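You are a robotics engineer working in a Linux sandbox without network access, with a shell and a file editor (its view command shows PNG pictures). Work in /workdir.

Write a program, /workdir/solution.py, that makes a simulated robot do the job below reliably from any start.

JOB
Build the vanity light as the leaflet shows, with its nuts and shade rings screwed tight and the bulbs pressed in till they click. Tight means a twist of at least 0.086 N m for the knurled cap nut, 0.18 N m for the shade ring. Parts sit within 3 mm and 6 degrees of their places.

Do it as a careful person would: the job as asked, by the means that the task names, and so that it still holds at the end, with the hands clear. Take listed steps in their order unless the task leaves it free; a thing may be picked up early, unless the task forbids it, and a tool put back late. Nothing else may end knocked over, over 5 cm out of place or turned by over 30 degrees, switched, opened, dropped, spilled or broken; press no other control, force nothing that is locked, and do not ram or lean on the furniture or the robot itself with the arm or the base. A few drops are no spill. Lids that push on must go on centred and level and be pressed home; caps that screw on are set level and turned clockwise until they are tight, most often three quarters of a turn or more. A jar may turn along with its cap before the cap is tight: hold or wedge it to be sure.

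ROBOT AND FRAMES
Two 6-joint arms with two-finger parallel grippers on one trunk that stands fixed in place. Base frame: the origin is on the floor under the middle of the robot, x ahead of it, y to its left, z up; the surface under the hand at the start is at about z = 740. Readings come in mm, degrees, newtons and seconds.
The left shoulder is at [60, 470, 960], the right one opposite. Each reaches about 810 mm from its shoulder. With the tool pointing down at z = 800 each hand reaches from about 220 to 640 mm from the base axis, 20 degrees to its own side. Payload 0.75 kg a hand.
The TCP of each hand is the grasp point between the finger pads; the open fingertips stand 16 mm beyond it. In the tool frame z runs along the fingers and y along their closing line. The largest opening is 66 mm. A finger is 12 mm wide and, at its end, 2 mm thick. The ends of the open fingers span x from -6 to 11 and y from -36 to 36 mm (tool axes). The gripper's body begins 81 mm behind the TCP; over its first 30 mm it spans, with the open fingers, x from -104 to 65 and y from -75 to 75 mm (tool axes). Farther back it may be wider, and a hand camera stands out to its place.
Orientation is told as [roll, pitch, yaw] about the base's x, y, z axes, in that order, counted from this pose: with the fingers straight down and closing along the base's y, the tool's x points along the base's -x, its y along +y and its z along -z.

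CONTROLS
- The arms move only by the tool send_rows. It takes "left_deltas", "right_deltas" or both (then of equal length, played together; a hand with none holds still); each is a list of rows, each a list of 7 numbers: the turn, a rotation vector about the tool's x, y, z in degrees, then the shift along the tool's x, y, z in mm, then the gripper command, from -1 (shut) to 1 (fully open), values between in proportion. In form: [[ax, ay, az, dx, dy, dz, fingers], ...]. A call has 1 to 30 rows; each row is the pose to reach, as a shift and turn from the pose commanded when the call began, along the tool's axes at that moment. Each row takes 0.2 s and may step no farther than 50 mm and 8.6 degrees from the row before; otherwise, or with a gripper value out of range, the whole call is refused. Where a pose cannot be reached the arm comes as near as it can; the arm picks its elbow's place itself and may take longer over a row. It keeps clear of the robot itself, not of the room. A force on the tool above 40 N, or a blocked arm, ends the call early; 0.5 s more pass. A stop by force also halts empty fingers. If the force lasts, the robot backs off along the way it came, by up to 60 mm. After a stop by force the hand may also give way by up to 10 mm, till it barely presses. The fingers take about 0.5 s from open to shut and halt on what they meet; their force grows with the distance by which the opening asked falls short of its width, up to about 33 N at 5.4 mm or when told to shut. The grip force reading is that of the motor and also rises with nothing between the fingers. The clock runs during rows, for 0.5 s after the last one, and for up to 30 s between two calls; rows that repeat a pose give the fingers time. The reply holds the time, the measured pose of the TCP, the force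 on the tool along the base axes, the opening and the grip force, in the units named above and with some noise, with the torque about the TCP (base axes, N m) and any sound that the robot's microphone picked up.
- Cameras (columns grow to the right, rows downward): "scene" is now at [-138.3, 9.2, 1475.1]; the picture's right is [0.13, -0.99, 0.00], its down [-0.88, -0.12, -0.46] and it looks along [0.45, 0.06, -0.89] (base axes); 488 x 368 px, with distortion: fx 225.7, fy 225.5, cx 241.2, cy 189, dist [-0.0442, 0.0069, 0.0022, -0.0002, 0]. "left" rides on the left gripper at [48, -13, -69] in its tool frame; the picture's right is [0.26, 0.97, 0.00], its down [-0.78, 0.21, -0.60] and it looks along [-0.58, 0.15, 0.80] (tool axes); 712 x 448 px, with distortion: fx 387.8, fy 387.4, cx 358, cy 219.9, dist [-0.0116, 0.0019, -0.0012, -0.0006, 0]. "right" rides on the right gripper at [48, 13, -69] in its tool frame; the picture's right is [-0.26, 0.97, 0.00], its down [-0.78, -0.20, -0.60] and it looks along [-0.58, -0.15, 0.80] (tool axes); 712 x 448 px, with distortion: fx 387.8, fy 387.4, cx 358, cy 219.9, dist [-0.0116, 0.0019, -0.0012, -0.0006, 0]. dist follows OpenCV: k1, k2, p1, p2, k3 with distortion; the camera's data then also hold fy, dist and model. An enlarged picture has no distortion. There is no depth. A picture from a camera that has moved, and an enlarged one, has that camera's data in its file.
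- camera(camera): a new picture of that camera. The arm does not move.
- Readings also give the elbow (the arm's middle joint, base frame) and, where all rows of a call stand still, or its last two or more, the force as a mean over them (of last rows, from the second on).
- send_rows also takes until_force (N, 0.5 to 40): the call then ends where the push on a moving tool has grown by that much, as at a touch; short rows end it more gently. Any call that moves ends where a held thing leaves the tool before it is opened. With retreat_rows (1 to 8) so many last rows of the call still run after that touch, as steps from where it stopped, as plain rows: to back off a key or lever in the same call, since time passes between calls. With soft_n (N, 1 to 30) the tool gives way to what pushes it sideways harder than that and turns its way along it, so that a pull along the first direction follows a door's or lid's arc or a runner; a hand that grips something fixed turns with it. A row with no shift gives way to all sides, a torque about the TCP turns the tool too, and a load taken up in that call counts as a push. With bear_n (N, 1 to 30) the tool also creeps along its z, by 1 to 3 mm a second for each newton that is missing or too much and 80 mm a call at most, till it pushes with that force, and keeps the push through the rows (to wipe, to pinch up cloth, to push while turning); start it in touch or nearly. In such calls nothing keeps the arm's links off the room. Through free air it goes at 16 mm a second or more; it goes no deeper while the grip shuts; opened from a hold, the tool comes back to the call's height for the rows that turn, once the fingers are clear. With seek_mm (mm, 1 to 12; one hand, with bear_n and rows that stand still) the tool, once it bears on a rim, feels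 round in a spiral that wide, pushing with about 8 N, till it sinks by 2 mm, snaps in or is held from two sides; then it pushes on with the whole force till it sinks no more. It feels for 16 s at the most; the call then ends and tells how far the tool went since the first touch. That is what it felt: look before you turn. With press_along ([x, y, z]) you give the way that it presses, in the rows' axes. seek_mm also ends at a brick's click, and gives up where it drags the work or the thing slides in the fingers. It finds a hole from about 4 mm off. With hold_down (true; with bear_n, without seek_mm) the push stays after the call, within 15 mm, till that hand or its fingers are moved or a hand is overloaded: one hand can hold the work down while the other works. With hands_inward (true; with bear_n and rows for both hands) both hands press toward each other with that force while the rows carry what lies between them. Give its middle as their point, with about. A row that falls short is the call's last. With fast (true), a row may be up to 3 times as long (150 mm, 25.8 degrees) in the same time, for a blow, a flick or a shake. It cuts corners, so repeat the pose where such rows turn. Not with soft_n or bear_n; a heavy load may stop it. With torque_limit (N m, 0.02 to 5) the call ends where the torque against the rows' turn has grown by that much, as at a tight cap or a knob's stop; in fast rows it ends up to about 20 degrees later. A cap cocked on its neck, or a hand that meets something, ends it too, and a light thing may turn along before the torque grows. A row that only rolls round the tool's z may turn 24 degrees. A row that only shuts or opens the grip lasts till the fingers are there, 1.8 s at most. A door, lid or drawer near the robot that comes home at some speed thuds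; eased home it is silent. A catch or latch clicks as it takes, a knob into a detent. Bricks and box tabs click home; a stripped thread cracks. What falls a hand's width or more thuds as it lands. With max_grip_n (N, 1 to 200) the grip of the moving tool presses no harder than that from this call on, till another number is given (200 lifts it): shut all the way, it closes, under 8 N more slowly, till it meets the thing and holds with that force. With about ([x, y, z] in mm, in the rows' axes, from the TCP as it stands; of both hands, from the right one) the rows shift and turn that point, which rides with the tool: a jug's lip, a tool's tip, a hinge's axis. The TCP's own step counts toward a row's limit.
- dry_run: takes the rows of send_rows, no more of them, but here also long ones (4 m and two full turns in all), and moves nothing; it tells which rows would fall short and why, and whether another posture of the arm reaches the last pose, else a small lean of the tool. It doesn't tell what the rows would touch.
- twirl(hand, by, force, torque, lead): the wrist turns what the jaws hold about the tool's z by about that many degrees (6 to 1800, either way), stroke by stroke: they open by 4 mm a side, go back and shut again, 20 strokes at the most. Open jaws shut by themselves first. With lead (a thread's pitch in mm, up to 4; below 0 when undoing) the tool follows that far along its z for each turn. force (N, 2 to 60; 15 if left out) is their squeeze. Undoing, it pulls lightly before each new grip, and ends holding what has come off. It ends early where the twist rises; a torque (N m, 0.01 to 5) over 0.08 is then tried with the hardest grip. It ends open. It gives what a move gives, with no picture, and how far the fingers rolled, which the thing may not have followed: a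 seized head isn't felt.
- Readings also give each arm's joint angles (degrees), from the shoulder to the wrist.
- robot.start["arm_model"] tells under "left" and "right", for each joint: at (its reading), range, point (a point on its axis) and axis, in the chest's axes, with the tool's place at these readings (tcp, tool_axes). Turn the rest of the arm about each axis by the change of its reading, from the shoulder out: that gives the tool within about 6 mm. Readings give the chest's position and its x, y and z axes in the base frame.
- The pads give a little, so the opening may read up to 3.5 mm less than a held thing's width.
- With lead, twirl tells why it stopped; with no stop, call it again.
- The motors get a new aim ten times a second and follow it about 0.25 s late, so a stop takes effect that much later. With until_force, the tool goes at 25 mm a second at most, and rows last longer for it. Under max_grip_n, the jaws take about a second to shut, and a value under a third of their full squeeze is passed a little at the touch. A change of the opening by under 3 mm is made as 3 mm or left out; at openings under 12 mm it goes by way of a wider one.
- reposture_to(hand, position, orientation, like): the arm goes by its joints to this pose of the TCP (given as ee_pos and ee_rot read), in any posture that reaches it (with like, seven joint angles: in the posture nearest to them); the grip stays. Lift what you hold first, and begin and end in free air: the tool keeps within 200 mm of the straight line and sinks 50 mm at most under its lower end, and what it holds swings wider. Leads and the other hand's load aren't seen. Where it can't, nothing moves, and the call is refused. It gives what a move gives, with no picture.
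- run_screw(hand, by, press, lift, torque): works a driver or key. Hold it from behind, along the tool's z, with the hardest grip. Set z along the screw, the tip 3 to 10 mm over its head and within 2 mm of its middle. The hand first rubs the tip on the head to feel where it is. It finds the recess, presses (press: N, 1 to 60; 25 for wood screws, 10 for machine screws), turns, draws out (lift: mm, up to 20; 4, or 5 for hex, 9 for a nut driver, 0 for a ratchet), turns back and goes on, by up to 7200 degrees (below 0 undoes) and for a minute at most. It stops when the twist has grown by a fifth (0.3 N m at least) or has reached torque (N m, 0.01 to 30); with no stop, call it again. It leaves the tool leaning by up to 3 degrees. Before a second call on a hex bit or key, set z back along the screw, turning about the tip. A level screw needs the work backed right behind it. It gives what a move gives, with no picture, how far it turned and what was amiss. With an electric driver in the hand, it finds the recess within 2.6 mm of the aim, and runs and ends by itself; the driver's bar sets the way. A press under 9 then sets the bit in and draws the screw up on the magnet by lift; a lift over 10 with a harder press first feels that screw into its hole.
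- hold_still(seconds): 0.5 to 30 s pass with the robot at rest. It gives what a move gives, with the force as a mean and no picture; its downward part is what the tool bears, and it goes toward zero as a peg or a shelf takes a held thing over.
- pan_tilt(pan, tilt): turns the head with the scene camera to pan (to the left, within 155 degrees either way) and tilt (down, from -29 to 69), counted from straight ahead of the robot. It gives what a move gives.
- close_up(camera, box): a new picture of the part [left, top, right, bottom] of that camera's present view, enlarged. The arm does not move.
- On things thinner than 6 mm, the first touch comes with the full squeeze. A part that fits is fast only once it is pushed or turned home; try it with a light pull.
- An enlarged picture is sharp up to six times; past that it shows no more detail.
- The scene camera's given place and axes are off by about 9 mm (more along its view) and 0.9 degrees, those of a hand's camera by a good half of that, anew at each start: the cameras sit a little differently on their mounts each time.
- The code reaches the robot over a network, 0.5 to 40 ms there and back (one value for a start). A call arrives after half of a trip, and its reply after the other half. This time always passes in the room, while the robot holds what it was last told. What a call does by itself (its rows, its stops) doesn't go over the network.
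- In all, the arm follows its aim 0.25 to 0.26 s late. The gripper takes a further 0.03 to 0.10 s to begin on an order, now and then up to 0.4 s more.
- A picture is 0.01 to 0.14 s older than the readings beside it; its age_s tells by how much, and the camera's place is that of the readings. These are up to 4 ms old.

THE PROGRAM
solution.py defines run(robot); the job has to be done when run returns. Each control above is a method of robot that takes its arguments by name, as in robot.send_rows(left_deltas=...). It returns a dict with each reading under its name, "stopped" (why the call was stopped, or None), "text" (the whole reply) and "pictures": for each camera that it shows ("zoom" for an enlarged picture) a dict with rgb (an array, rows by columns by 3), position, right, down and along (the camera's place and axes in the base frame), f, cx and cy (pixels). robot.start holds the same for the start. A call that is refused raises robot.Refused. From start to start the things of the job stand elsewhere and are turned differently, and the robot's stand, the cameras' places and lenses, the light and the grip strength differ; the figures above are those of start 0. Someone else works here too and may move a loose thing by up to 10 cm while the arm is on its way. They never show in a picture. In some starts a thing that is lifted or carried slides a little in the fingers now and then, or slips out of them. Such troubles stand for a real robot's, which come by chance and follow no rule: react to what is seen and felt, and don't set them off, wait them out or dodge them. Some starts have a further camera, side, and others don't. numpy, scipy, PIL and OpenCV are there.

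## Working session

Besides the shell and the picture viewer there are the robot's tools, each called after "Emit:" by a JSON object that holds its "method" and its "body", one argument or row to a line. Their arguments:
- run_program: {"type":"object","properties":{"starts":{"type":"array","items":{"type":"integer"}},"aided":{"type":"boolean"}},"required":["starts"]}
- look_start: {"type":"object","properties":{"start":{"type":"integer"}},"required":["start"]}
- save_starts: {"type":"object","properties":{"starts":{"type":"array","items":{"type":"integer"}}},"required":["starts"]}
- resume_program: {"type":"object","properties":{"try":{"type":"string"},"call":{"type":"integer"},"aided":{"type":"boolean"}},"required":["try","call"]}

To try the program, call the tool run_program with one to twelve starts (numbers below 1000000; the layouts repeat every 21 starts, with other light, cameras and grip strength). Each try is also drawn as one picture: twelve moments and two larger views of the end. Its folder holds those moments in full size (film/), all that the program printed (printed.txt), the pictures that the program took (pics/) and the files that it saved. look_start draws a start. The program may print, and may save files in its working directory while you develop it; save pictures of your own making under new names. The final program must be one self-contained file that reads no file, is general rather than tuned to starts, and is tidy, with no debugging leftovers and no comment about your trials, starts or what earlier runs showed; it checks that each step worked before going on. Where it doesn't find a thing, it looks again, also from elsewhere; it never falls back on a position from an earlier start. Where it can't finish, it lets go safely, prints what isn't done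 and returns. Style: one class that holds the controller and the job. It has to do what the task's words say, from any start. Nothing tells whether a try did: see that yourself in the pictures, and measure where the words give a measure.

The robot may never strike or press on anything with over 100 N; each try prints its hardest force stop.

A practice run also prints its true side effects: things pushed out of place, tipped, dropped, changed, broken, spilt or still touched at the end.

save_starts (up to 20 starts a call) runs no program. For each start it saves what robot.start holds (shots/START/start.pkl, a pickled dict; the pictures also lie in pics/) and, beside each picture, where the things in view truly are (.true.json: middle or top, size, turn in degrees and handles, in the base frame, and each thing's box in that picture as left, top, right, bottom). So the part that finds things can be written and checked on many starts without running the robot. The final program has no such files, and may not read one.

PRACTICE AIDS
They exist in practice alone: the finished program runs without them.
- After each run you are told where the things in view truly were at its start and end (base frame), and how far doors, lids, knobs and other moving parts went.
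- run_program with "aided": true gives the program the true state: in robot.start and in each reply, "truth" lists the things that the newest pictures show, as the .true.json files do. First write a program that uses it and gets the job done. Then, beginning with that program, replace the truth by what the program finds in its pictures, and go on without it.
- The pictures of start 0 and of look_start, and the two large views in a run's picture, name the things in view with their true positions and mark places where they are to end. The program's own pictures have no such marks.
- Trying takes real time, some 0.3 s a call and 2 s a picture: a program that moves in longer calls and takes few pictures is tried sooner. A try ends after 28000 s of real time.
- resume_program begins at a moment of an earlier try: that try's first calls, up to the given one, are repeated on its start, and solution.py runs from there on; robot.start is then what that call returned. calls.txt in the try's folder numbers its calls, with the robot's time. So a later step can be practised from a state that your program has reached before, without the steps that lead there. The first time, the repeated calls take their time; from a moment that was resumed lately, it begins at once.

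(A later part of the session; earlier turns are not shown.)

```bash
cd /workdir && cat src/arms.py src/job.py
```

```text
# ---------------------------------------------------------------- the arms

DOWN = np.diag([-1.0, 1.0, -1.0])
UPPER_ARM, ELBOW_OFFSET, FOREARM, HAND = 300.0, 60.0, 300.0, 199.7
LIMITS = np.radians([[-170, -100, 8, -120, 11, -170], [170, 68.5, 165, 120, 122, 170]])
REACH = 597.0
LEAST_STEP = np.radians([0.05, 0.15, 0.15, 0.05, 0.05, 0.1])
LOST = np.radians([1.0, 2.2, 2.2, 1.5, 1.5, 2.0])
OPENING, FINGERTIP = 66.0, 16.0
# What is unknown about an arm: its joints' zeros, the place of its foot, and that of its fingers.
ARM_SPREAD = np.r_[np.radians([1.0, 1.0, 1.0, 2.5, 2.0, 2.0]), [5, 3, 1], np.radians([0.25] * 3),
                   [0.7, 0.4, 0.8], np.radians([0.3] * 3)]


def spins(axis, angles):
    """Rotations about x, y or z (0, 1, 2), for one angle or many."""
    i, j = (axis + 1) % 3, (axis + 2) % 3
    R = np.zeros(np.shape(angles) + (3, 3))
    R[..., axis, axis] = 1
    R[..., i, i] = R[..., j, j] = np.cos(angles)
    R[..., j, i] = np.sin(angles)
    R[..., i, j] = -R[..., j, i]
    return R


def forward(q):
    """The tool's pose, counted from the shoulder, for one set of joint angles or many."""
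    upper = spins(2, q[..., 0]) @ spins(1, q[..., 1])
    fore = upper @ spins(1, q[..., 2])
    T = np.tile(np.eye(4), q.shape[:-1] + (1, 1))
    T[..., :3, :3] = fore @ spins(2, q[..., 3]) @ spins(1, q[..., 4]) @ spins(2, q[..., 5])
    T[..., :3, 3] = upper @ [ELBOW_OFFSET, 0, UPPER_ARM] + FOREARM * fore[..., 2] + HAND * T[..., :3, 2]
    return T


def jacobian(q):
    """How the tool shifts and turns with each joint."""
    frames, R = [], np.eye(3)
    for axis, angle in zip((2, 1, 1, 2, 1, 2), q):
        R = R @ spins(axis, angle)
        frames.append(R)
    elbow = frames[1] @ [ELBOW_OFFSET, 0, UPPER_ARM]
    wrist = elbow + frames[2][:, 2] * FOREARM
    axes = np.array([frame[:, axis] for frame, axis in zip(frames, (2, 1, 1, 2, 1, 2))])
    levers = wrist + R[:, 2] * HAND - np.array([0 * wrist, 0 * wrist, elbow, wrist, wrist, wrist])
    return np.vstack([np.cross(axes, levers).T, axes.T])


def backward(T):
    """The joint angles for one tool pose or many, and the wrist's distance from the shoulder."""
    wrist = T[..., :3, 3] - HAND * T[..., :3, 2]
    distance = np.linalg.norm(wrist, axis=-1)
    upper, lean = math.hypot(UPPER_ARM, ELBOW_OFFSET), math.atan2(ELBOW_OFFSET, UPPER_ARM)
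    bend = np.arccos(np.clip((distance ** 2 - upper ** 2 - FOREARM ** 2) / (2 * upper * FOREARM), -1, 0.995))
    waist = np.arctan2(wrist[..., 1], wrist[..., 0])
    shoulder = np.arccos(wrist[..., 2] / distance) - np.arctan2(FOREARM * np.sin(bend), upper + FOREARM * np.cos(bend))
    R = np.swapaxes(spins(2, waist) @ spins(1, shoulder + bend), -1, -2) @ T[..., :3, :3]
    return np.stack([waist, shoulder - lean, bend + lean, np.arctan2(R[..., 1, 2], R[..., 0, 2]),
                     np.arccos(np.clip(R[..., 2, 2], -1, 1)), np.arctan2(R[..., 2, 1], -R[..., 2, 0])], -1), distance


def friction(q):
    """How far each joint's command leads it while it turns down (first row) or up (second row)."""
    reach = np.hypot(*forward(q)[:2, 3]) / 460
    return np.radians([[-0.17, -0.25 - 2.2 * reach, -0.8, -0.2, -0.35, -0.25], [0.17, -0.35 * reach, 0.2, 0.2, 0.28, 0.25]])


def camera_mount(side):
    """The hand camera's pose in the tool's frame, as drawn."""
    along = unit([-0.5777, 0.153 * side, 0.8018])
    right = unit(np.cross(along, UP))
    return pose([48, -13 * side, -69], np.c_[right, np.cross(along, right), along])


def fingers(gap, grown=0.0):
    """The ends of both fingers as solids in the tool's frame."""
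    solids = []
    for side in (-1, 1):
        corners = [(x + grown * np.sign(x - 4), side * (gap / 2 + y), z)
                   for z, xs, ys in ((16.0 + grown, (9.2, -0.8), (-grown, 1.65 + grown)),
                                     (-29.0, (18.2, -16.5), (4.4 - grown, 21.6 + grown))) for y in ys for x in xs]
        solids.append(hull(corners, [(0, 1), (2, 6), (1, 5), (0, 4), (0, 2)]))
    return solids


def finger_screens(gap):
    """Solids that cover all of the fingers that the hand's camera sees."""
    roots = [hull([(x, side * (gap / 2 + y), z) for y in (3.5, 26)
                   for x, z in ((19, -29), (-18, -29), (32, -45), (32, -70), (-33, -70))]) for side in (-1, 1)]
    return fingers(gap, 0.8) + roots


def finger_points(gap):
    """Points along the edges of both fingers, in the tool's frame."""
    tip, knuckle, root = ([(x, gap / 2 + y, z) for x in xs for y in ys] for xs, ys, z in (
        ((-0.8, 9.2), (0, 1.65), 16), ((-16.5, 18.2), (4.4, 21.6), -29), ((-33, 32), (4.4, 26), -70)))
    points = np.r_[np.linspace(tip, knuckle, 6), np.linspace(knuckle, root, 3)[1:]].reshape(-1, 3)
    return np.r_[points, points * [1, -1, 1]]


def box_points(xs, ys, zs, step):
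    """A grid of points that fills a box."""
    spans = [np.linspace(low, high, math.ceil((high - low) / step) + 1) for low, high in (xs, ys, zs)]
    return np.stack(np.meshgrid(*spans, indexing="ij"), -1).reshape(-1, 3)


# The finger rail, the camera, the motor's housing and the wrist.
BODY = np.r_[box_points((-22, 22), (-75, 75), (-106, -81), 25), box_points((38, 63), (-24, 24), (-113, -63), 25),
             box_points((-104, -54), (-25, 25), (-148, -98), 25), box_points((-35, 35), (-35, 35), (-200, -130), 35)]


class Hitch(Exception):
    """A step went wrong and has to be tried again."""


class VanityLight:
    """Builds the vanity light. Poses are in the base frame, as the calibrated arms know it."""

    def __init__(self, robot):
        self.robot = robot
        self.arms = [self.new_arm("left", 1), self.new_arm("right", -1)]
        self.clicks = 0
        self.take_readings(robot.start)
        self.fixture = self.mat = None
        self.doubt = np.diag(np.r_[ARM_SPREAD, ARM_SPREAD, np.zeros(6)] ** 2)
        self.doubt[36:, 36:] = np.kron(np.ones((2, 2)), np.diag([100, 100, 0.3]) ** 2)
        self.parts, self.phantoms, self.last_seen = [], [], {}
        self.survey_lines = itertools.cycle([(235, 1100), (290, 1060), (250, 1020)])
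        self.slots = [Record(kind=kind, y=y, part=None, done=False, clicks=0) for kind in KINDS for y in KINDS[kind].posts]

    # ------------------------------------------------------------ where the arms are

    def new_arm(self, name, side):
        start = self.robot.start
        shoulder = np.array(start["arm_model"][name]["point"][1]) + np.round(start["chest position"])
        arm = Record(name=name, side=side, shoulder=shoulder, error=np.zeros(18), mount=camera_mount(side),
                     lead=np.zeros((2, 6)), way=np.ones(6, int), aim=None, sure=False, opening=OPENING,
                     held=None, parked=False)
        view = view_of(start["pictures"][name])
        arm.lens = Record(f=view.f, c=view.c, dist=view.dist, size=view.size)
        return arm

    @staticmethod
    def told_pose(arm, reply):
        R = Rotation.from_euler("xyz", reply[arm.name + "_ee_rot"], degrees=True).as_matrix()
        return pose(reply[arm.name + "_ee_pos"], R @ DOWN)

    def take_readings(self, reply):
        self.reply = reply
        self.clicks += bool(re.search("heard:.*(snap|click)", reply["text"]))
        for arm in self.arms:
            arm.q = backward(shifted(self.told_pose(arm, reply), -arm.shoulder))[0]
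            arm.gap = reply[arm.name + "_finger_gap"]
            if reply["stopped"]:
                arm.aim, arm.sure = arm.q, False
            elif arm.aim is None or re.search(arm.name + " (hand out of reach|tool went since)", reply["text"]):
                arm.aim, arm.sure = arm.q + self.lead(arm, arm.q), False

    def take_bearings(self):
        """After a refused call it is not known where the arms were told to go."""
        for arm in self.arms:
            arm.aim = None
        self.take_readings(self.robot.hold_still(seconds=0.5))

    @staticmethod
    def tool(arm, q=None):
        """The pose of the fingers at the joint readings q (one set or many), or at the present ones."""
        e = arm.error
        return pose(arm.shoulder + e[6:9], turn(e[9:12])) @ forward((arm.q if q is None else q) + e[:6]) @ moved(pose(), e[12:])

    @staticmethod
    def joints(arm, T):
        """The inverse of tool(), with the wrist's distance from the shoulder."""
        e = arm.error
        q, distance = backward(inverse(pose(arm.shoulder + e[6:9], turn(e[9:12]))) @ T @ inverse(moved(pose(), e[12:])))
        return q - e[:6], distance

    def sighting_model(self, view):
        """How the fixture, as a view shows it, moves with the unknowns (both arms' errors, the fixture's and
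        the mat's place), and the scatter that they do not explain."""
        arm, p = view.arm, view.tool[:3, 3]
        first, out = 18 * (arm.side < 0), lever(self.fixture[:3, 3] - p)
        J = np.zeros((6, 42))
        J[:, first:first + 18] = out @ np.hstack([jacobian(view.q + arm.error[:6]), lever(p - arm.shoulder),
                                                  np.kron(np.eye(2), view.tool[:3, :3])])
        J[[0, 1, 5], [36, 37, 38]] = -1
        return J, out @ spread_of([0.35, 0.35, 0.7], 0.15) @ out.T

    def unsettle_fixture(self, shift, degrees):
        """The fixture stands loose; after a touch its place is less sure."""
        self.doubt[36:39, 36:39] += np.diag([shift, shift, math.radians(degrees)]) ** 2

    def calibrate(self, view, fit):
        """An iterated Kalman step: corrects the arm's errors and the fixture's place by a fit of the fixture."""
        seen, total, blur = inverse(view.tool) @ fit.T, np.zeros(42), 2 * np.linalg.inv(fit.information + 1e-6 * np.eye(6))
        self.doubt[:36, :36] += np.diag(np.kron([view.arm.side > 0, view.arm.side < 0], 0.03 * ARM_SPREAD) ** 2)
        J, scatter = self.sighting_model(view)
        miss = difference(self.fixture, fit.T)
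        surprise = miss @ np.linalg.solve(J @ self.doubt @ J.T + scatter + blur, miss)
        if surprise > 25:
            self.unsettle_fixture(max(5.0, np.linalg.norm(miss[:2])), max(1.0, abs(math.degrees(miss[5]))))
        told = difference(fit.T @ inverse(self.fixture) @ view.tool, view.tool) * D6  #dbg
        for _ in range(3):
            J, scatter = self.sighting_model(view)
            gain = self.doubt @ J.T @ np.linalg.inv(J @ self.doubt @ J.T + scatter + blur)
            step = gain @ (difference(self.fixture, view.tool @ seen) + J @ total) - total
            total += step
            for k, arm in enumerate(self.arms):
                arm.error = arm.error + step[18 * k:18 * k + 18]
            self.fixture = moved(self.fixture, np.r_[step[36:38], 0, 0, 0, step[38]])
            self.placed(view)
        was, self.mat = self.mat, moved(self.mat, np.r_[total[39:41], 0, 0, 0, total[41]])
        for part in self.parts:
            part.T = part.T if part.slot else self.mat @ inverse(was) @ part.T
        self.doubt -= gain @ J @ self.doubt
        self.doubt = (self.doubt + self.doubt.T) / 2
        self.note('    calib %.2f n%d chi %.0f' % (fit.score, fit.count, surprise), told, 'fixture', total[36:39] * [1, 1, 57.3])  #dbg

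    # ------------------------------------------------------------ moving

    def lead(self, arm, q):
        """How far the joints' commands must lead them, going the way that they last went."""
        return (friction(q) + arm.lead)[arm.way, range(6)]

    def jump(self, arm, T):
        """Goes to T by the joints. From then on the commanded pose is known, which rows count from."""
        q = self.joints(arm, T)[0]
        arm.way = (q > arm.q).astype(int)
        arm.aim, arm.sure = q + self.lead(arm, q), True
        aim = shifted(forward(arm.aim), arm.shoulder)
        angles = Rotation.from_matrix(aim[:3, :3] @ DOWN).as_euler("xyz", degrees=True)
        self.take_readings(self.robot.reposture_to(hand=arm.name, position=aim[:3, 3].tolist(), orientation=angles.tolist()))
        if not self.reply["stopped"]:
            self.take_readings(self.robot.hold_still(seconds=0.5))
        self.feel_loads()

    def rows_for(self, arm, path):
        """Rows that carry the soft joints along a path of (joint readings, opening) in spite of their friction."""
        back, last, rows = inverse(forward(arm.aim)), arm.q, []
        arm.asked = np.zeros(6, bool)
        for q, opening in path:
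            if q is not None:
                go = abs(q - last) > np.where((q > last) == arm.way, 0.3, 1) * LEAST_STEP
                arm.way = np.where(go, q > last, arm.way)
                arm.aim = np.where(go, q + self.lead(arm, q), arm.aim)
                arm.asked |= go
                last = np.where(go, q, last)
            T, arm.opening = back @ forward(arm.aim), arm.opening if opening is None else opening
            rows.append(np.r_[np.degrees(rotvec(T)), T[:3, 3], 2 * arm.opening / OPENING - 1])
        return rows

    def follow(self, *moves, free=True, **options):
        """Plays paths, given as pairs of arm and path, together. A move through free air must run to its end,
        and teaches the joints' friction."""
        length = max(len(path) for _, path in moves)
        for first in range(0, length, 30):
            rows = {arm.name + "_deltas": np.array(self.rows_for(arm, (path + [(None, None)] * length)[first:min(first + 30, length)]))
                    for arm, path in moves}
            pace = {"fast": True} if any(map(too_long, rows.values())) else {}
            self.take_readings(self.robot.send_rows(**{k: v.tolist() for k, v in rows.items()}, **pace, **options))
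            self.feel_loads()
            if self.reply["stopped"] or "out of reach" in self.reply["text"]:
                if free:
                    raise Hitch("a move was cut short: " + (self.reply["stopped"] or "out of reach"))
                return
        for arm, _ in moves if free else ():
            surprise = arm.aim - arm.q - self.lead(arm, arm.q)
            arm.sure = arm.sure and (abs(surprise * arm.asked) < LOST).all()
            if not arm.sure: self.note('    UNSURE', np.degrees(surprise))  #dbg
            if arm.sure and self.joints(arm, self.tool(arm))[1] < 550:
                arm.lead[arm.way, range(6)] += 0.15 * np.clip(surprise, -0.006, 0.006) * arm.asked

    def holds_load(self, arm):
        return arm.gap > arm.held.grip.gaps[0] and self.reply[arm.name + "_grasp_force"] > 4

    def feel_loads(self):
        for arm in self.arms:
            if arm.held and not self.holds_load(arm):
                part = arm.held.part
                self.take_readings(self.robot.hold_still(seconds=1.0))
                if self.holds_load(arm):
                    raise Hitch(f"the {part.kind} slid in the fingers")
                part.T, arm.held = self.pose_of(part), None
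                self.forget(part)
                raise Hitch(f"the {part.kind} slipped out of the fingers")

    def paced(self, arm, joints, pace=1.0, ease=True):
        """A path of evenly paced rows along a chain of joint readings, easing out at its end."""
        T = self.tool(arm, joints)
        turns = Rotation.from_matrix(np.swapaxes(T[:-1, :3, :3], 1, 2) @ T[1:, :3, :3]).magnitude()
        times = np.max([np.linalg.norm(np.diff(T[:, :3, 3], axis=0), axis=1) / 60, turns / 0.33,
                        abs(np.diff(joints, axis=0)).max(1) / 0.4], 0) / pace
        times = np.r_[0, np.cumsum(times + 1e-6)]
        end = times[-1] - ease * min(0.2, 0.3 * times[-1])
        at = np.r_[np.linspace(0, end, math.ceil(end) + 1)[1:], [times[-1]] * ease]
        return [(q, None) for q in np.transpose([np.interp(at, times, angles) for angles in joints.T])]

    def straight(self, arm, *poses, pace=1.0, ease=True):
        """A path in straight lines through poses. A first row takes up the joints' slack, so that the tool
        sets out the right way."""
        poses = [self.tool(arm)] + list(poses)
        chain = [moved(a, difference(b, a) * t) for a, b in zip(poses, poses[1:]) for t in (0.25, 0.5, 0.75, 1)]
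        joints = self.joints(arm, np.array(poses[:1] + chain))[0]
        slack = np.clip(joints[1] - arm.q, -1.1 * LEAST_STEP, 1.1 * LEAST_STEP)
        turns_back = (slack[1] > 0) != arm.way[1]
        return [(arm.q + slack, None)] * int(turns_back) + self.paced(arm, joints, pace, ease)

    def go(self, arm, *poses, pace=1.0, **options):
        self.follow((arm, self.straight(arm, *poses, pace=pace)), **options)

    def grip(self, arm, opening, **options):
        self.follow((arm, [(None, opening)]), **options)

    def relax(self, arm, opening, **options):
        """Commands each joint to the middle of its friction, where it neither creeps nor pushes, and sets the grip."""
        aim = arm.q + (friction(arm.q) + arm.lead).mean(0)
        T = inverse(forward(arm.aim)) @ forward(aim)
        rows = [[*np.degrees(rotvec(T)), *T[:3, 3], 2 * gap / OPENING - 1] for gap in (arm.opening, opening)]
        arm.aim, arm.opening = aim, opening
        self.take_readings(self.robot.send_rows(**{arm.name + "_deltas": np.array(rows).tolist()}, **options))

    def raised(self, arm, T, height):
        """The joints for T raised by that much, and drawn in if it would be out of reach."""
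        wrist = T[:3, 3] - HAND * T[:3, 2] + UP * height - arm.shoulder
        shift = UP * height - unit(wrist) * max(np.linalg.norm(wrist) - 585, 0) * (height > 0)
        return np.clip(self.joints(arm, shifted(T, shift))[0], *LIMITS) if height else self.joints(arm, T)[0]

    def fly(self, arm, T, opening=None):
        """Goes to T in an arc that keeps the hand and its load clear of everything."""
        for other in self.arms:
            if other is not arm and not other.parked:
                other.parked = arm.parked = True
                self.fly(other, self.parking(other))
                other.parked = True
        arm.parked = False
        points = np.r_[BODY, finger_points(max(arm.gap, opening or 0))]
        if arm.held:
            points = np.r_[points, carry(arm.held.T, skin(SHAPES[arm.held.part.kind], 14))]
        ground, heights = np.maximum(self.relief(self.standing()).wide, MAT + 15), (0, 30, 60, 100, 160)
        ups, downs = ([self.raised(arm, P, height) for height in heights] for P in (self.tool(arm), T))
        ways = self.tool(arm, np.linspace(np.array(ups)[:, None], np.array(downs)[None], 18))
        want = np.maximum(overlap(ground, ways, points) + 25, 0)
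        cost = want.max(0) + want.mean(0) + 0.04 * np.add.outer(heights, heights)
        up, down = np.unravel_index(np.argmin(cost), cost.shape)
        stops = [arm.q, ups[up], downs[down], downs[0]]
        legs = self.paced(arm, np.concatenate([np.linspace(a, b, 6) for a, b in zip(stops, stops[1:])]))
        path = [(q, opening) for q, _ in legs]
        if not arm.sure:
            self.follow((arm, path[:-1] or [(None, opening)]))
            self.jump(arm, T)
        else:
            self.follow((arm, path))

    @staticmethod
    def parking(arm):
        return pose(arm.shoulder + [290, 0, 20], DOWN)

    def wrist_step(self, arm, point, shift, along=np.zeros(6)):
        """The step of the joints that shifts a point of the tool's frame that far in the level. The wrist makes it,
        while the other joints step by along."""
        J = (lever(self.tool(arm)[:3, :3] @ point) @ jacobian(arm.q + arm.error[:6]))[:2]
        step = np.array(along)
        step[3:] = np.linalg.solve(J[:, 3:].T @ J[:, 3:] + 400 * np.eye(3), J[:, 3:].T @ (shift[:2] - J @ along))
        return step

    def settle(self, arm, goal, point, within, tries=3):
        """Brings a point of the tool's frame to where it lies at the pose goal, most exactly in the level.
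        The wrist does the fine part."""
        for attempt in range(tries + 1):
            T = self.tool(arm)
            miss = difference(goal @ pose(point), T @ pose(point))
            off = np.linalg.norm(miss[:2])
            self.note('    settle', miss * D6)  #dbg
            miss[2] *= not -2.5 < miss[2] < 4.5
            if np.linalg.norm(miss[:3]) > (25 if attempt < tries else 7):
                arm.sure = False
                raise Hitch("the hand did not get to its place")
            if off < within * (1 + 0.15 * attempt) and not miss[2] or attempt == tries:
                return
            J = lever(T[:3, :3] @ point) @ jacobian(arm.q + arm.error[:6])
            weight = 1 / np.array([0.1, 0.1, 1.3, 0.012, 0.012, 0.012])
            for joints in ([3, 4], [0, 4], [3, 4, 5], [0, 3, 4, 5], [0, 1, 3, 4, 5], [0, 2, 3, 4, 5], [0, 1, 2, 3, 4, 5]):
                step = np.zeros(6)
                step[joints] = np.linalg.lstsq(weight[:, None] * J[:, joints], weight * miss, rcond=None)[0]
                if np.linalg.norm(weight * (miss - J @ step)) < 1.8:
                    break
            self.follow((arm, [(arm.q + np.clip(step, -0.06, 0.06), None)]))
```

```bash
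cd /workdir && cat src/things.py src/look.py
```

```text
# ---------------------------------------------------------------- the things (each from the middle of its foot)

def arc(radius, height, middle, first, count):
    return [(radius * math.cos(a), middle + height * math.sin(a)) for a in np.radians(np.linspace(first, 90, count))]


def tube(outer, inner, height):
    return lathe([(inner, 0), (outer, 0), (outer, height), (inner, height)], [0, 1, 2, 3], [1])


TABLE, MAT = 740.0, 749.0
SOCKETS, STUDS = (-140.0, 0.0, 140.0), (-70.0, 70.0)
SOCKET_TOP, STUD_TOP, BAR_TOP = 80.0, 49.5, 38.0
SOCKET = lathe([(0, 33.8), (16, 33.8), (16, 78), (14.2, 80), (11.8, 80), (10.4, 78.4), (10.4, 68.2), (0, 68.2)], [1, 2, 5, 6], [1])
STUD = lathe([(0, 33.8), (2.4, 33.8), (2.4, 48.5), (0, 48.5)], [2], [1])
WOOD, PLATE = block(447.3, 98.5, 0, 15.5), block(398, 46.4, 15.5, 33.8)
FIXTURE = ([(WOOD, pose()), (PLATE, pose())] + [(SOCKET, pose([0, y, 0])) for y in SOCKETS]
           + [(STUD, pose([0, y, 0])) for y in STUDS])
GLOBE = 51.6
SHAPES = {
    "bar": block(410, 56, 0, 22, holes=[(y, 17.0) for y in SOCKETS] + [(y, 3.6) for y in STUDS]),
    "nut": lathe([(0, 0), (8.85, 0)] + arc(8.85, 6.5, 13.5, 0, 8), [1, 2], range(1, 9)),
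    "cup": lathe([(16.5, 0), (23, 0), (26.9, 6), (26.9, 17.5), (16.5, 17.5)], [0, 2, 3, 4], [2]),
    "gasket": lathe([(16.7, 0), (25.1, 0), (25.1, 4), (16.7, 4)], [1, 2, 3], [1]),
    "shade": lathe([(17, 0), (30, 0), (42, 6), (51.7, 14), (58.8, 24), (61.4, 33.8), (58.5, 33.8), (55.8, 24), (48.2, 15),
                    (39, 8), (29, 4.4), (17, 4.4)], [0, 5, 11], [2, 3, 4]),
    "ring": tube(22.7, 17.6, 19.6),
    "bulb": lathe([(0, 0), (8.5, 0), (10, 1.5), (10, 12), (13.5, 12), (13.7, 23.7)] + arc(22.5, 22.5, GLOBE, -46.5, 15),
                  [1, 4, 6], [2, 4, 5], [(GLOBE, 22.5)]),
}
BALL = lathe(arc(22.5, 22.5, GLOBE, -90, 13), [], [], [(GLOBE, 22.5)])
STAND = tube(17.5, 11.5, 14)
PEG = lathe([(0, 0), (20.5, 0), (20.5, 8), (15.3, 8), (15.3, 14), (0, 14)], [], [])


def skin(shape, step):
    """Points on a shape's surface, or for a box on its top and bottom."""
    if shape.kind == "block":
        low, high = shape.lines.min((0, 1)), shape.lines.max((0, 1))
        return np.concatenate([box_points((low[0], high[0]), (low[1], high[1]), (z, z), step) for z in (low[2], high[2])])
    profile = np.concatenate([np.linspace(p, p + d, math.ceil(np.linalg.norm(d) / step), endpoint=False)
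                              for p, d in zip(shape.P, shape.D)])
    return np.concatenate([circle(r, step)[0] * r + UP * z for r, z in profile])


def across(height, pitches, pad=(3.0, FINGERTIP), cost=0.0):
    """Grips across a round part. The point pad (x, z) of the fingers comes to lie at that height of its axis;
    a pitch above zero leans the tool so that its camera is on top."""
    return [Record(T=pose(UP * height, spins(1, math.radians(pitch)) @ DOWN) @ pose([-pad[0], 0, -pad[1]]), cost=cost)
            for pitch in pitches]


def by_rim(depth, pitches):
    """Grips across a flat ring, with the lowest corner of the fingertips that far below its foot."""
    shifts = np.clip(0.1 * np.array(pitches), -2, 2)
    return [across((5 - abs(shift)) * math.sin(math.radians(abs(pitch))) - depth, [pitch], (4.2 - shift, FINGERTIP))[0]
            for pitch, shift in zip(pitches, shifts)]


def by_wall(radius, height, lean, cost, pitch=0):
    """Grips on a wall that leans outward, with the camera to either side."""
    R, height = spins(1, math.radians(pitch)) @ DOWN, height + 5 * math.sin(math.radians(abs(pitch)))
    return [Record(T=pose([radius, 0, height], spins(1, math.radians(lean)) @ spins(2, side * math.pi / 2) @ R)
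                   @ pose([-4, 0, -FINGERTIP]), cost=cost) for side in (1, -1)]


def holds(opening, gaps, grips, squashes=False):
    """Gives grips the fingers' gap on the way to the part, and its range on it."""
    return [Record(opening=opening, gaps=gaps, squashes=squashes, **vars(grip)) for grip in grips]


def regrip(grip, T):
    return Record(**{**vars(grip), "T": T})


PITCHES = (0, 10, -10, 20, -20, 28, -28, 35, -35, 42, -42, 48, -48)
FLAT = (80, -80, 90, -90, 100, -100, 110, -110, 120, -120, 130, -130)
STEEP = (53, -53, 58, -58, 62, -62, 66, -66, 70, -70)
# In the leaflet's order. posts: where along the fixture the parts go. entry, caught, rest, seat: the heights of a
# part's foot where it meets its post, below which it is safely on it, where it is let go, and where it ends.
# top: the height at which it is pushed home. tilt: how far it is tipped as it is put on.
KINDS = {
    "bar": Record(posts=(0.0,), entry=59.5, caught=45.0, rest=16.0, seat=16.0, top=BAR_TOP, tilt=0,
                  grips=holds(66, (50, 60), [Record(T=pose(UP * 22, spins(2, math.pi / 2) @ DOWN), cost=0.0)])),
    "nut": Record(posts=STUDS, entry=STUD_TOP, caught=45.2, rest=43.0, seat=BAR_TOP, top=None, tilt=0,
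                  grips=holds(32, (12, 21.5), across(5, PITCHES) + across(10, PITCHES, cost=1.5) + across(7, STEEP + FLAT, (3, 13), 1.0))),
    "cup": Record(posts=SOCKETS, entry=SOCKET_TOP, caught=67.0, rest=BAR_TOP, seat=BAR_TOP, top=55.5, tilt=0,
                  grips=holds(66, (44, 57), across(9, PITCHES) + across(9, STEEP, cost=1.0))),
    "gasket": Record(posts=SOCKETS, entry=SOCKET_TOP + 3, caught=86.0, rest=80.0, seat=55.5, top=59.5, tilt=-10,
                     grips=holds(20, (4, 11), [grip for pitch in (0, 10, -10, 20, -20, 28, -28) for grip in by_wall(20.9, -3, 0, 0.0, pitch)])),
    "shade": Record(posts=SOCKETS, entry=SOCKET_TOP, caught=68.0, rest=59.5, seat=59.5, top=64.0, tilt=0,
                    grips=holds(20, (1, 8), by_wall(57.3, 23.7, 18, 0.0) + by_wall(55.2, 21.0, 30, 2.0) + by_wall(55.2, 22.0, 42, 6.0))),
    "ring": Record(posts=SOCKETS, entry=SOCKET_TOP, caught=75.5, rest=71.0, seat=64.0, top=None, tilt=0,
                   grips=holds(59, (38, 49), across(8, PITCHES) + across(12, PITCHES[5:] + STEEP, cost=1.5))),
    "bulb": Record(posts=SOCKETS, entry=SOCKET_TOP, caught=76.0, rest=71.0, seat=68.2, top=None, tilt=0,
                   grips=holds(58, (38, 48.5), across(GLOBE, (0, -10, -20, -30, -37, -44, -51, -58, -65, -77, -90, -102, -114), (3, 8))
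                               + across(GLOBE, (30, 40, 50, 60), (3, 8), 6.0))),
}
# A gasket stays round only when it is held by its wall, for which a peg or socket in it leaves no room.
RIM_GRIPS = holds(63, (15, 52), by_rim(5.0, PITCHES), squashes=True)
# grip: the usual and the greatest height of the fingertips above the foot. turns: about how many degrees it takes
# to the seat, with a grip of squeeze N. stop: the growth of the torque that ends a stroke there. tight: the reading
# that proves the part tight, with the wrist's friction and a margin (N m), which is neared by step degrees.
THREADS = {"nut": Record(grip=(5.0, 11.0), opening=28, width=16.9, turns=2240, squeeze=15, stop=0.08, tight=0.18, step=5.0),
           "ring": Record(grip=(6.0, 15.0), opening=55, width=44.1, turns=1100, squeeze=10, stop=0.14, tight=0.3, step=2.5)}
# The ranges of lightness and yellowness that colour_of() gives for each kind.
COLOURS = {"bar": ((-0.6, 0.6), (0.1, 0.7)), "nut": ((-0.75, -0.05), (0, 0.85)), "cup": ((-0.7, 0.45), (0, 0.78)),
           "gasket": ((-1.4, -0.25), (-0.1, 0.65)), "shade": ((0, 0.8), (-0.1, 0.35)), "ring": ((-0.8, 0.3), (0.7, 1.9)),
           "bulb": ((-0.25, 0.7), (0, 0.5))}
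# The mat and what is fixed on it, from the fixture's place at the start. The leaflet stands behind the mat.
MAT_SIDES, LEAFLET_SIDES, TABLE_SIDES = ((-160, 180), (-475, 475)), ((252, 420), (-222, 222)), ((-205, 330), (-700, 700))
TRUNK_SIDES, TRUNK_TOP = ((100, 176), (-260, 260)), 880.0
BESIDE_MAT = ((-110, 130), (525, 590))
ON_MAT = [(STAND, pose([x, 440, 0])) for x in (-75, 10, 95)] + [(PEG, pose([130, y, 0])) for y in (45, 125, 205)]
MAP_CORNER, MAP_SIZE, CELL = np.array([100, -800]), (420, 950), 2.0
SHADES_ON = [Record(kind="shade", T=pose([0, y, KINDS["shade"].seat]), slot=True) for y in SOCKETS]
STAND_OFF, RELAY_COST, EASE = 60.0, 8.0, math.radians(0.27)
TILES = ((0, 0, 364, 229), (348, 0, 712, 229), (174, 200, 538, 429))


def cells(X):
    """The cells of the height map that points lie over."""
    return tuple(np.clip(((X[..., k] - MAP_CORNER[k]) / CELL).astype(int), 0, MAP_SIZE[k] - 1) for k in (0, 1))


def overlap(heights, poses, points):
    """For each pose, how deep the lowest of the points that it carries lies in a height map."""
    X = points @ np.swapaxes(poses[..., :3, :3], -1, -2) + poses[..., None, :3, 3]
    return (heights[cells(X)] - X[..., 2]).max(-1)


def inside(X, sides, margin=0.0):
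    (x0, x1), (y0, y1) = sides
    return (X[..., 0] > x0 - margin) & (X[..., 0] < x1 + margin) & (X[..., 1] > y0 - margin) & (X[..., 1] < y1 + margin)


def lying(kind, place, heading):
    """The pose of a nut, or of a bulb, that lies on its side over a place with its top toward heading."""
    shape, over = SHAPES[kind], BALL if kind == "bulb" else SHAPES[kind]
    R = spins(2, heading) @ spins(1, math.radians(77 if kind == "bulb" else 90))
    low = (shape.P[:, 1] * R[2, 2] - shape.P[:, 0] * abs(R[2, 0])).min()
    return pose(place - R @ over.middle * [1, 1, 0] - UP * low, R)


def lean_of(T):
    """How far a tool's pose leans from pointing straight down, in degrees."""
    return degrees_between(T[:3, 2], -UP)


def tipped(kind, grip):
    """A part's pose over its resting one when it is let go. It may tip a little, so that the hand leans less."""
    tilt = math.radians(np.clip(lean_of(grip.T) - 35, 0, 25))
    return pose(UP * SHAPES[kind].size * math.sin(tilt), turn(unit(np.cross(grip.T[:3, 2], -UP)) * tilt))


def colour_of(view, shape, T, screens):
    """A solid's lightness against what is round it, its yellowness, and the lightness of what is round it
    against the bright parts of the picture, all as logarithms."""
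    eye = view.T[:3, 3]
    X = carry(T, skin(shape, shape.size / 5))
    X = X + 0.8 * unit(eye - X)
    around = carry(T, shape.middle) + circle(shape.size, 3)[0] @ view.T[:3, :3].T * (1.15 * shape.size + 4)
    colours = []
    for points, solids in ((X, [(shape, T)] + screens), (around, view.screens)):
        uv = project(view, points)
        keep = (uv > 0).all(1) & (uv < view.size - 1).all(1)
        for solid, P in solids:
            keep[keep] = ~hides(solid, carry(inverse(P), points[keep]), carry(inverse(P), eye))
        colours.append(np.median(sample(view.image, uv[keep]) if keep.any() else view.image[::8, ::8].reshape(-1, 3), 0))
    own, ground = colours
    return np.array([own[1] - ground[1], own[0] - own[2], ground[1] - np.percentile(view.image[::8, ::8, 1], 85)])

    # ------------------------------------------------------------ looking

    def snap(self, arm, box=None):
        """A picture from the hand, or an enlarged part of it."""
        if box is None:
            view = view_of(self.robot.camera(camera=arm.name)["pictures"][arm.name])
        else:
            view = view_of(self.robot.close_up(camera=arm.name, box=[float(v) for v in box])["pictures"]["zoom"])
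        view.arm, view.q, view.gap, view.enlarged = arm, arm.q, arm.gap, box is not None
        return self.placed(view)

    def placed(self, view):
        """Gives a view its camera's pose and what blocks it, by the present calibration."""
        view.tool = self.tool(view.arm, view.q)
        view.T = view.tool @ view.arm.mount
        view.screens = [(solid, view.tool) for solid in finger_screens(view.gap)]
        return view

    def find_mount(self, arm, views):
        """Finds how the camera sits on the hand from where the fingers show."""
        rgb = np.median([view.rgb for view in views], 0).astype(np.uint8)
        still = [Record(**{**vars(view), "T": pose(), "screens": []}) for view in views]
        blend = Record(**{**vars(still[0]), "image": smoothed(rgb)})
        solids = [(solid, inverse(camera_mount(arm.side))) for solid in fingers(views[0].gap)]
        starts = [(score, pose(np.r_[shift * (100 + depth) / blend.f, depth])) for depth in range(-16, 17, 4)
                  for score, shift in scored_shifts(blend, edges_of(blend, [(s, shifted(T, UP * depth)) for s, T in solids]), 90, 2)]
        fits = [fit_body([blend], solids, T, spread_of(6, 0.6), reaches=(14, 8, 4, 2), prior=pose())
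                for _, T in sorted(starts, key=lambda start: -start[0])[:8]]
        fit = fit_body(still, solids, max(fits, key=lambda f: f.score).T, spread_of(5, 0.5), reaches=(4, 2, 2), prior=pose())
        arm.mount = camera_mount(arm.side) @ inverse(fit.T)
        return fit.score

    def pose_of(self, part):
        """Where a part is: on the fixture, in a hand or by itself."""
        arm = next((arm for arm in self.arms if arm.held and arm.held.part is part), None)
        return self.tool(arm) @ arm.held.T if arm else self.fixture @ part.T if part.slot else part.T

    def landmarks(self):
        """The solids that show the fixture's place, in its frame; how far each can be trusted, since some parts
        sit with play; and the parts that only hide them."""
        marks, trust, screens = list(FIXTURE), [1.0] * len(FIXTURE), []
        for part in self.parts:
            if part.slot and part.slot.done and part.kind not in ("bar", "cup"):
                marks.append((SHAPES[part.kind], part.T))
                trust.append(1.0 if part.kind in THREADS else 0.12)
            else:
                screens.append((SHAPES[part.kind], self.pose_of(part)))
        return marks, np.array(trust), screens

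    def fit_fixture(self, view, guesses, spread, radius):
        """The best fit of the fixture within radius pixels of any guessed pose, or None if it is out of sight."""
        marks, trust, screens = self.landmarks()
        starts = []
        for T in guesses:
            edges = edges_of(view, [(shape, T @ P) for shape, P in marks], screens + view.screens, 7)
            if len(edges.X) >= 25:
                middle, share = edges.X.mean(0), min(1, len(edges.X) / 200) ** 0.3
                starts += [(score * share, shifted(T, on_level(view, project(view, middle) + shift, middle[2]) - middle), T)
                           for score, shift in (scored_shifts(view, edges, radius, 2) if radius > 16 else [(1, 0)])]
        fits = [fit_body([view], marks, start, spread, screens, (12, 8, 4, 2), T, trust)
                for _, start, T in sorted(starts, key=lambda start: -start[0])[:4]]
        return max(fits, key=lambda fit: fit.score * min(1, fit.count / 200) ** 0.3, default=None)

    def sight_fixture(self, view, least=25, score=0.38):
        """Fits the fixture near where it is expected, and learns from that. Tells whether it was there,
        or None if too little of it is in sight."""
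        J, scatter = self.sighting_model(view)
        spread = 3 * (J @ self.doubt @ J.T + scatter)
        edges = edges_of(view, [(shape, self.fixture @ T) for shape, T in FIXTURE], view.screens, 10)
        rows = normal_rows(view, edges, self.fixture[:3, 3])
        radius = min(2 * math.sqrt(((rows @ spread) * rows).sum(1).max(initial=0)), 70)
        yaws = (0, -0.05, 0.05) if spread[5, 5] > 0.04 ** 2 else (0,)
        fit = self.fit_fixture(view, [moved(self.fixture, [0, 0, 0, 0, 0, yaw]) for yaw in yaws], spread, radius)
        if fit is None or fit.count < least:
            self.note('    fixture hidden')  #dbg
            return None
        if fit.score < score:
            self.note('    fixture not seen %.2f n%d' % (fit.score, fit.count))  #dbg
            return False
        self.calibrate(view, fit)
        return True

    def fit_part(self, view, kind, guesses, spread, slack, screens=(), tries=3):
        """The best fit of a part to a view, from the likeliest of the guessed poses and their shifts by up to slack mm."""
        shape, starts, screens = SHAPES[kind], [], list(screens)
        for T in guesses:
            middle = carry(T, shape.middle)
            edges, scale = edges_of(view, [(shape, T)], screens + view.screens), carry(inverse(view.T), middle)[2] / view.f[0]
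            for score, shift in scored_shifts(view, edges, slack / scale, 2) if len(edges.X) > 10 else []:
                starts.append((score * len(edges.X) ** 0.15, pose(middle + view.T[:3, :2] @ shift * scale, T), pose(middle, T)))
        fits = [fit_body([view], [(shape, pose(-shape.middle))], start, spread, screens, (8, 5, 3, 2), prior)
                for _, start, prior in sorted(starts, key=lambda start: -start[0])[:tries]]
        fit = max(fits, key=lambda fit: fit.score * fit.count ** 0.15, default=Record(T=guesses[0] @ pose(shape.middle), score=0.0, count=0))
        fit.T = fit.T @ pose(-shape.middle)
        return self.judged(fit, view, kind, screens)

    @staticmethod
    def judged(fit, view, kind, screens):
        """Gives a fit its worth, which also counts its colour and how much of the part shows."""
        shape = SHAPES[kind]
        fit.kind, fit.view, fit.place = kind, view, carry(fit.T, shape.middle)
        step = 5 * max(np.linalg.norm(fit.place - view.T[:3, 3]) - 0.5 * min(shape.size, 100), 40) / view.f[0]
        fit.share = fit.count / len(outline(shape, carry(inverse(fit.T), view.T[:3, 3]), step)[0])
        colour, (low, high) = colour_of(view, shape, fit.T, screens + view.screens), np.transpose([*COLOURS[kind], (-0.9, 9)])
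        odd = np.linalg.norm(colour - np.clip(colour, low, high))
        near = np.linalg.norm(fit.place - view.T[:3, 3]) < 220
        shown = min(1, fit.share / (0.45 if kind == "bar" else 0.65) * (1 + 0.3 * near))
        fit.worth = fit.score * shown ** 0.6 / (1 + (odd / (0.9 if near else 0.3)) ** 2)
        return fit

    def sight_load(self, view):
        """Measures how the part lies in the fingers. If that is not nearly as it was thought, the way has to be planned anew."""
        held = view.arm.held
        kind, was, by_side = held.part.kind, held.T, held.part.kind in ("gasket", "shade")
        axes = np.kron(np.eye(2), view.tool[:3, :3])
        spread = axes @ spread_of([2.5, 1.0 + 3 * by_side, 2.5], [2.5 + 2.5 * by_side, 5, 2.5]) @ axes.T
        rolls, fits = np.arange(-2, 3) * 0.12 if by_side else (0,), []
        for swings, slack in ((2, 6), (7, 14)):
            guesses = [view.tool @ pose([3, 0, 12], turn([a, 0.15 * b, 0])) @ pose([-3, 0, -12]) @ was
                       for a in rolls for b in range(-swings, swings + 1)]
            fits.append(self.fit_part(view, kind, guesses, spread, slack, tries=5))
            if fits[-1].score > 0.55:
                break
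        fit = max(fits, key=lambda fit: fit.score)
        self.note('    load %.2f n%d' % (fit.score, fit.count), difference(inverse(view.tool) @ fit.T, held.T) * D6, 'at', (inverse(view.tool) @ fit.T)[:3, 3], 'gap', view.gap)  #dbg
        if fit.score > 0.35:
            held.T = inverse(view.tool) @ fit.T
        if fit.score <= 0.35 or degrees_between(was[:3, 2], held.T[:3, 2]) > 10:
            held.misses += 1
            raise Hitch(f"the {kind} lies otherwise in the fingers")

    def sight_post(self, view, slot):
        """The best fit of a slot's part to its post, and its height there. A gasket may hang on the socket's edge."""
        spec = KINDS[slot.kind]
        guesses = [pose([0, slot.y, z]) for z in np.arange(spec.seat, spec.entry + 1, 5)]
        if slot.kind == "gasket":
            guesses += [pose([0, slot.y, 72.5], turn(0.44 * R[:, 0])) for R in spins(2, np.arange(8) * math.pi / 4)]
        fit = self.fit_part(view, slot.kind, [self.fixture @ T for T in guesses], spread_of([1.5, 1.5, 4], [4, 4, 1]), 3,
                            self.in_the_way(self.standing(slot.part)))
        fit.height = fit.T[2, 3] - MAT
        self.note('    seat %.2f %.2f n%d' % (fit.worth, fit.score, fit.count), (inverse(self.fixture) @ fit.T)[:3, 3] - [0, slot.y, 0], 'tilt %.1f' % degrees_between(fit.T[:3, 2], UP), 'want', spec.seat)  #dbg
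        return fit
```

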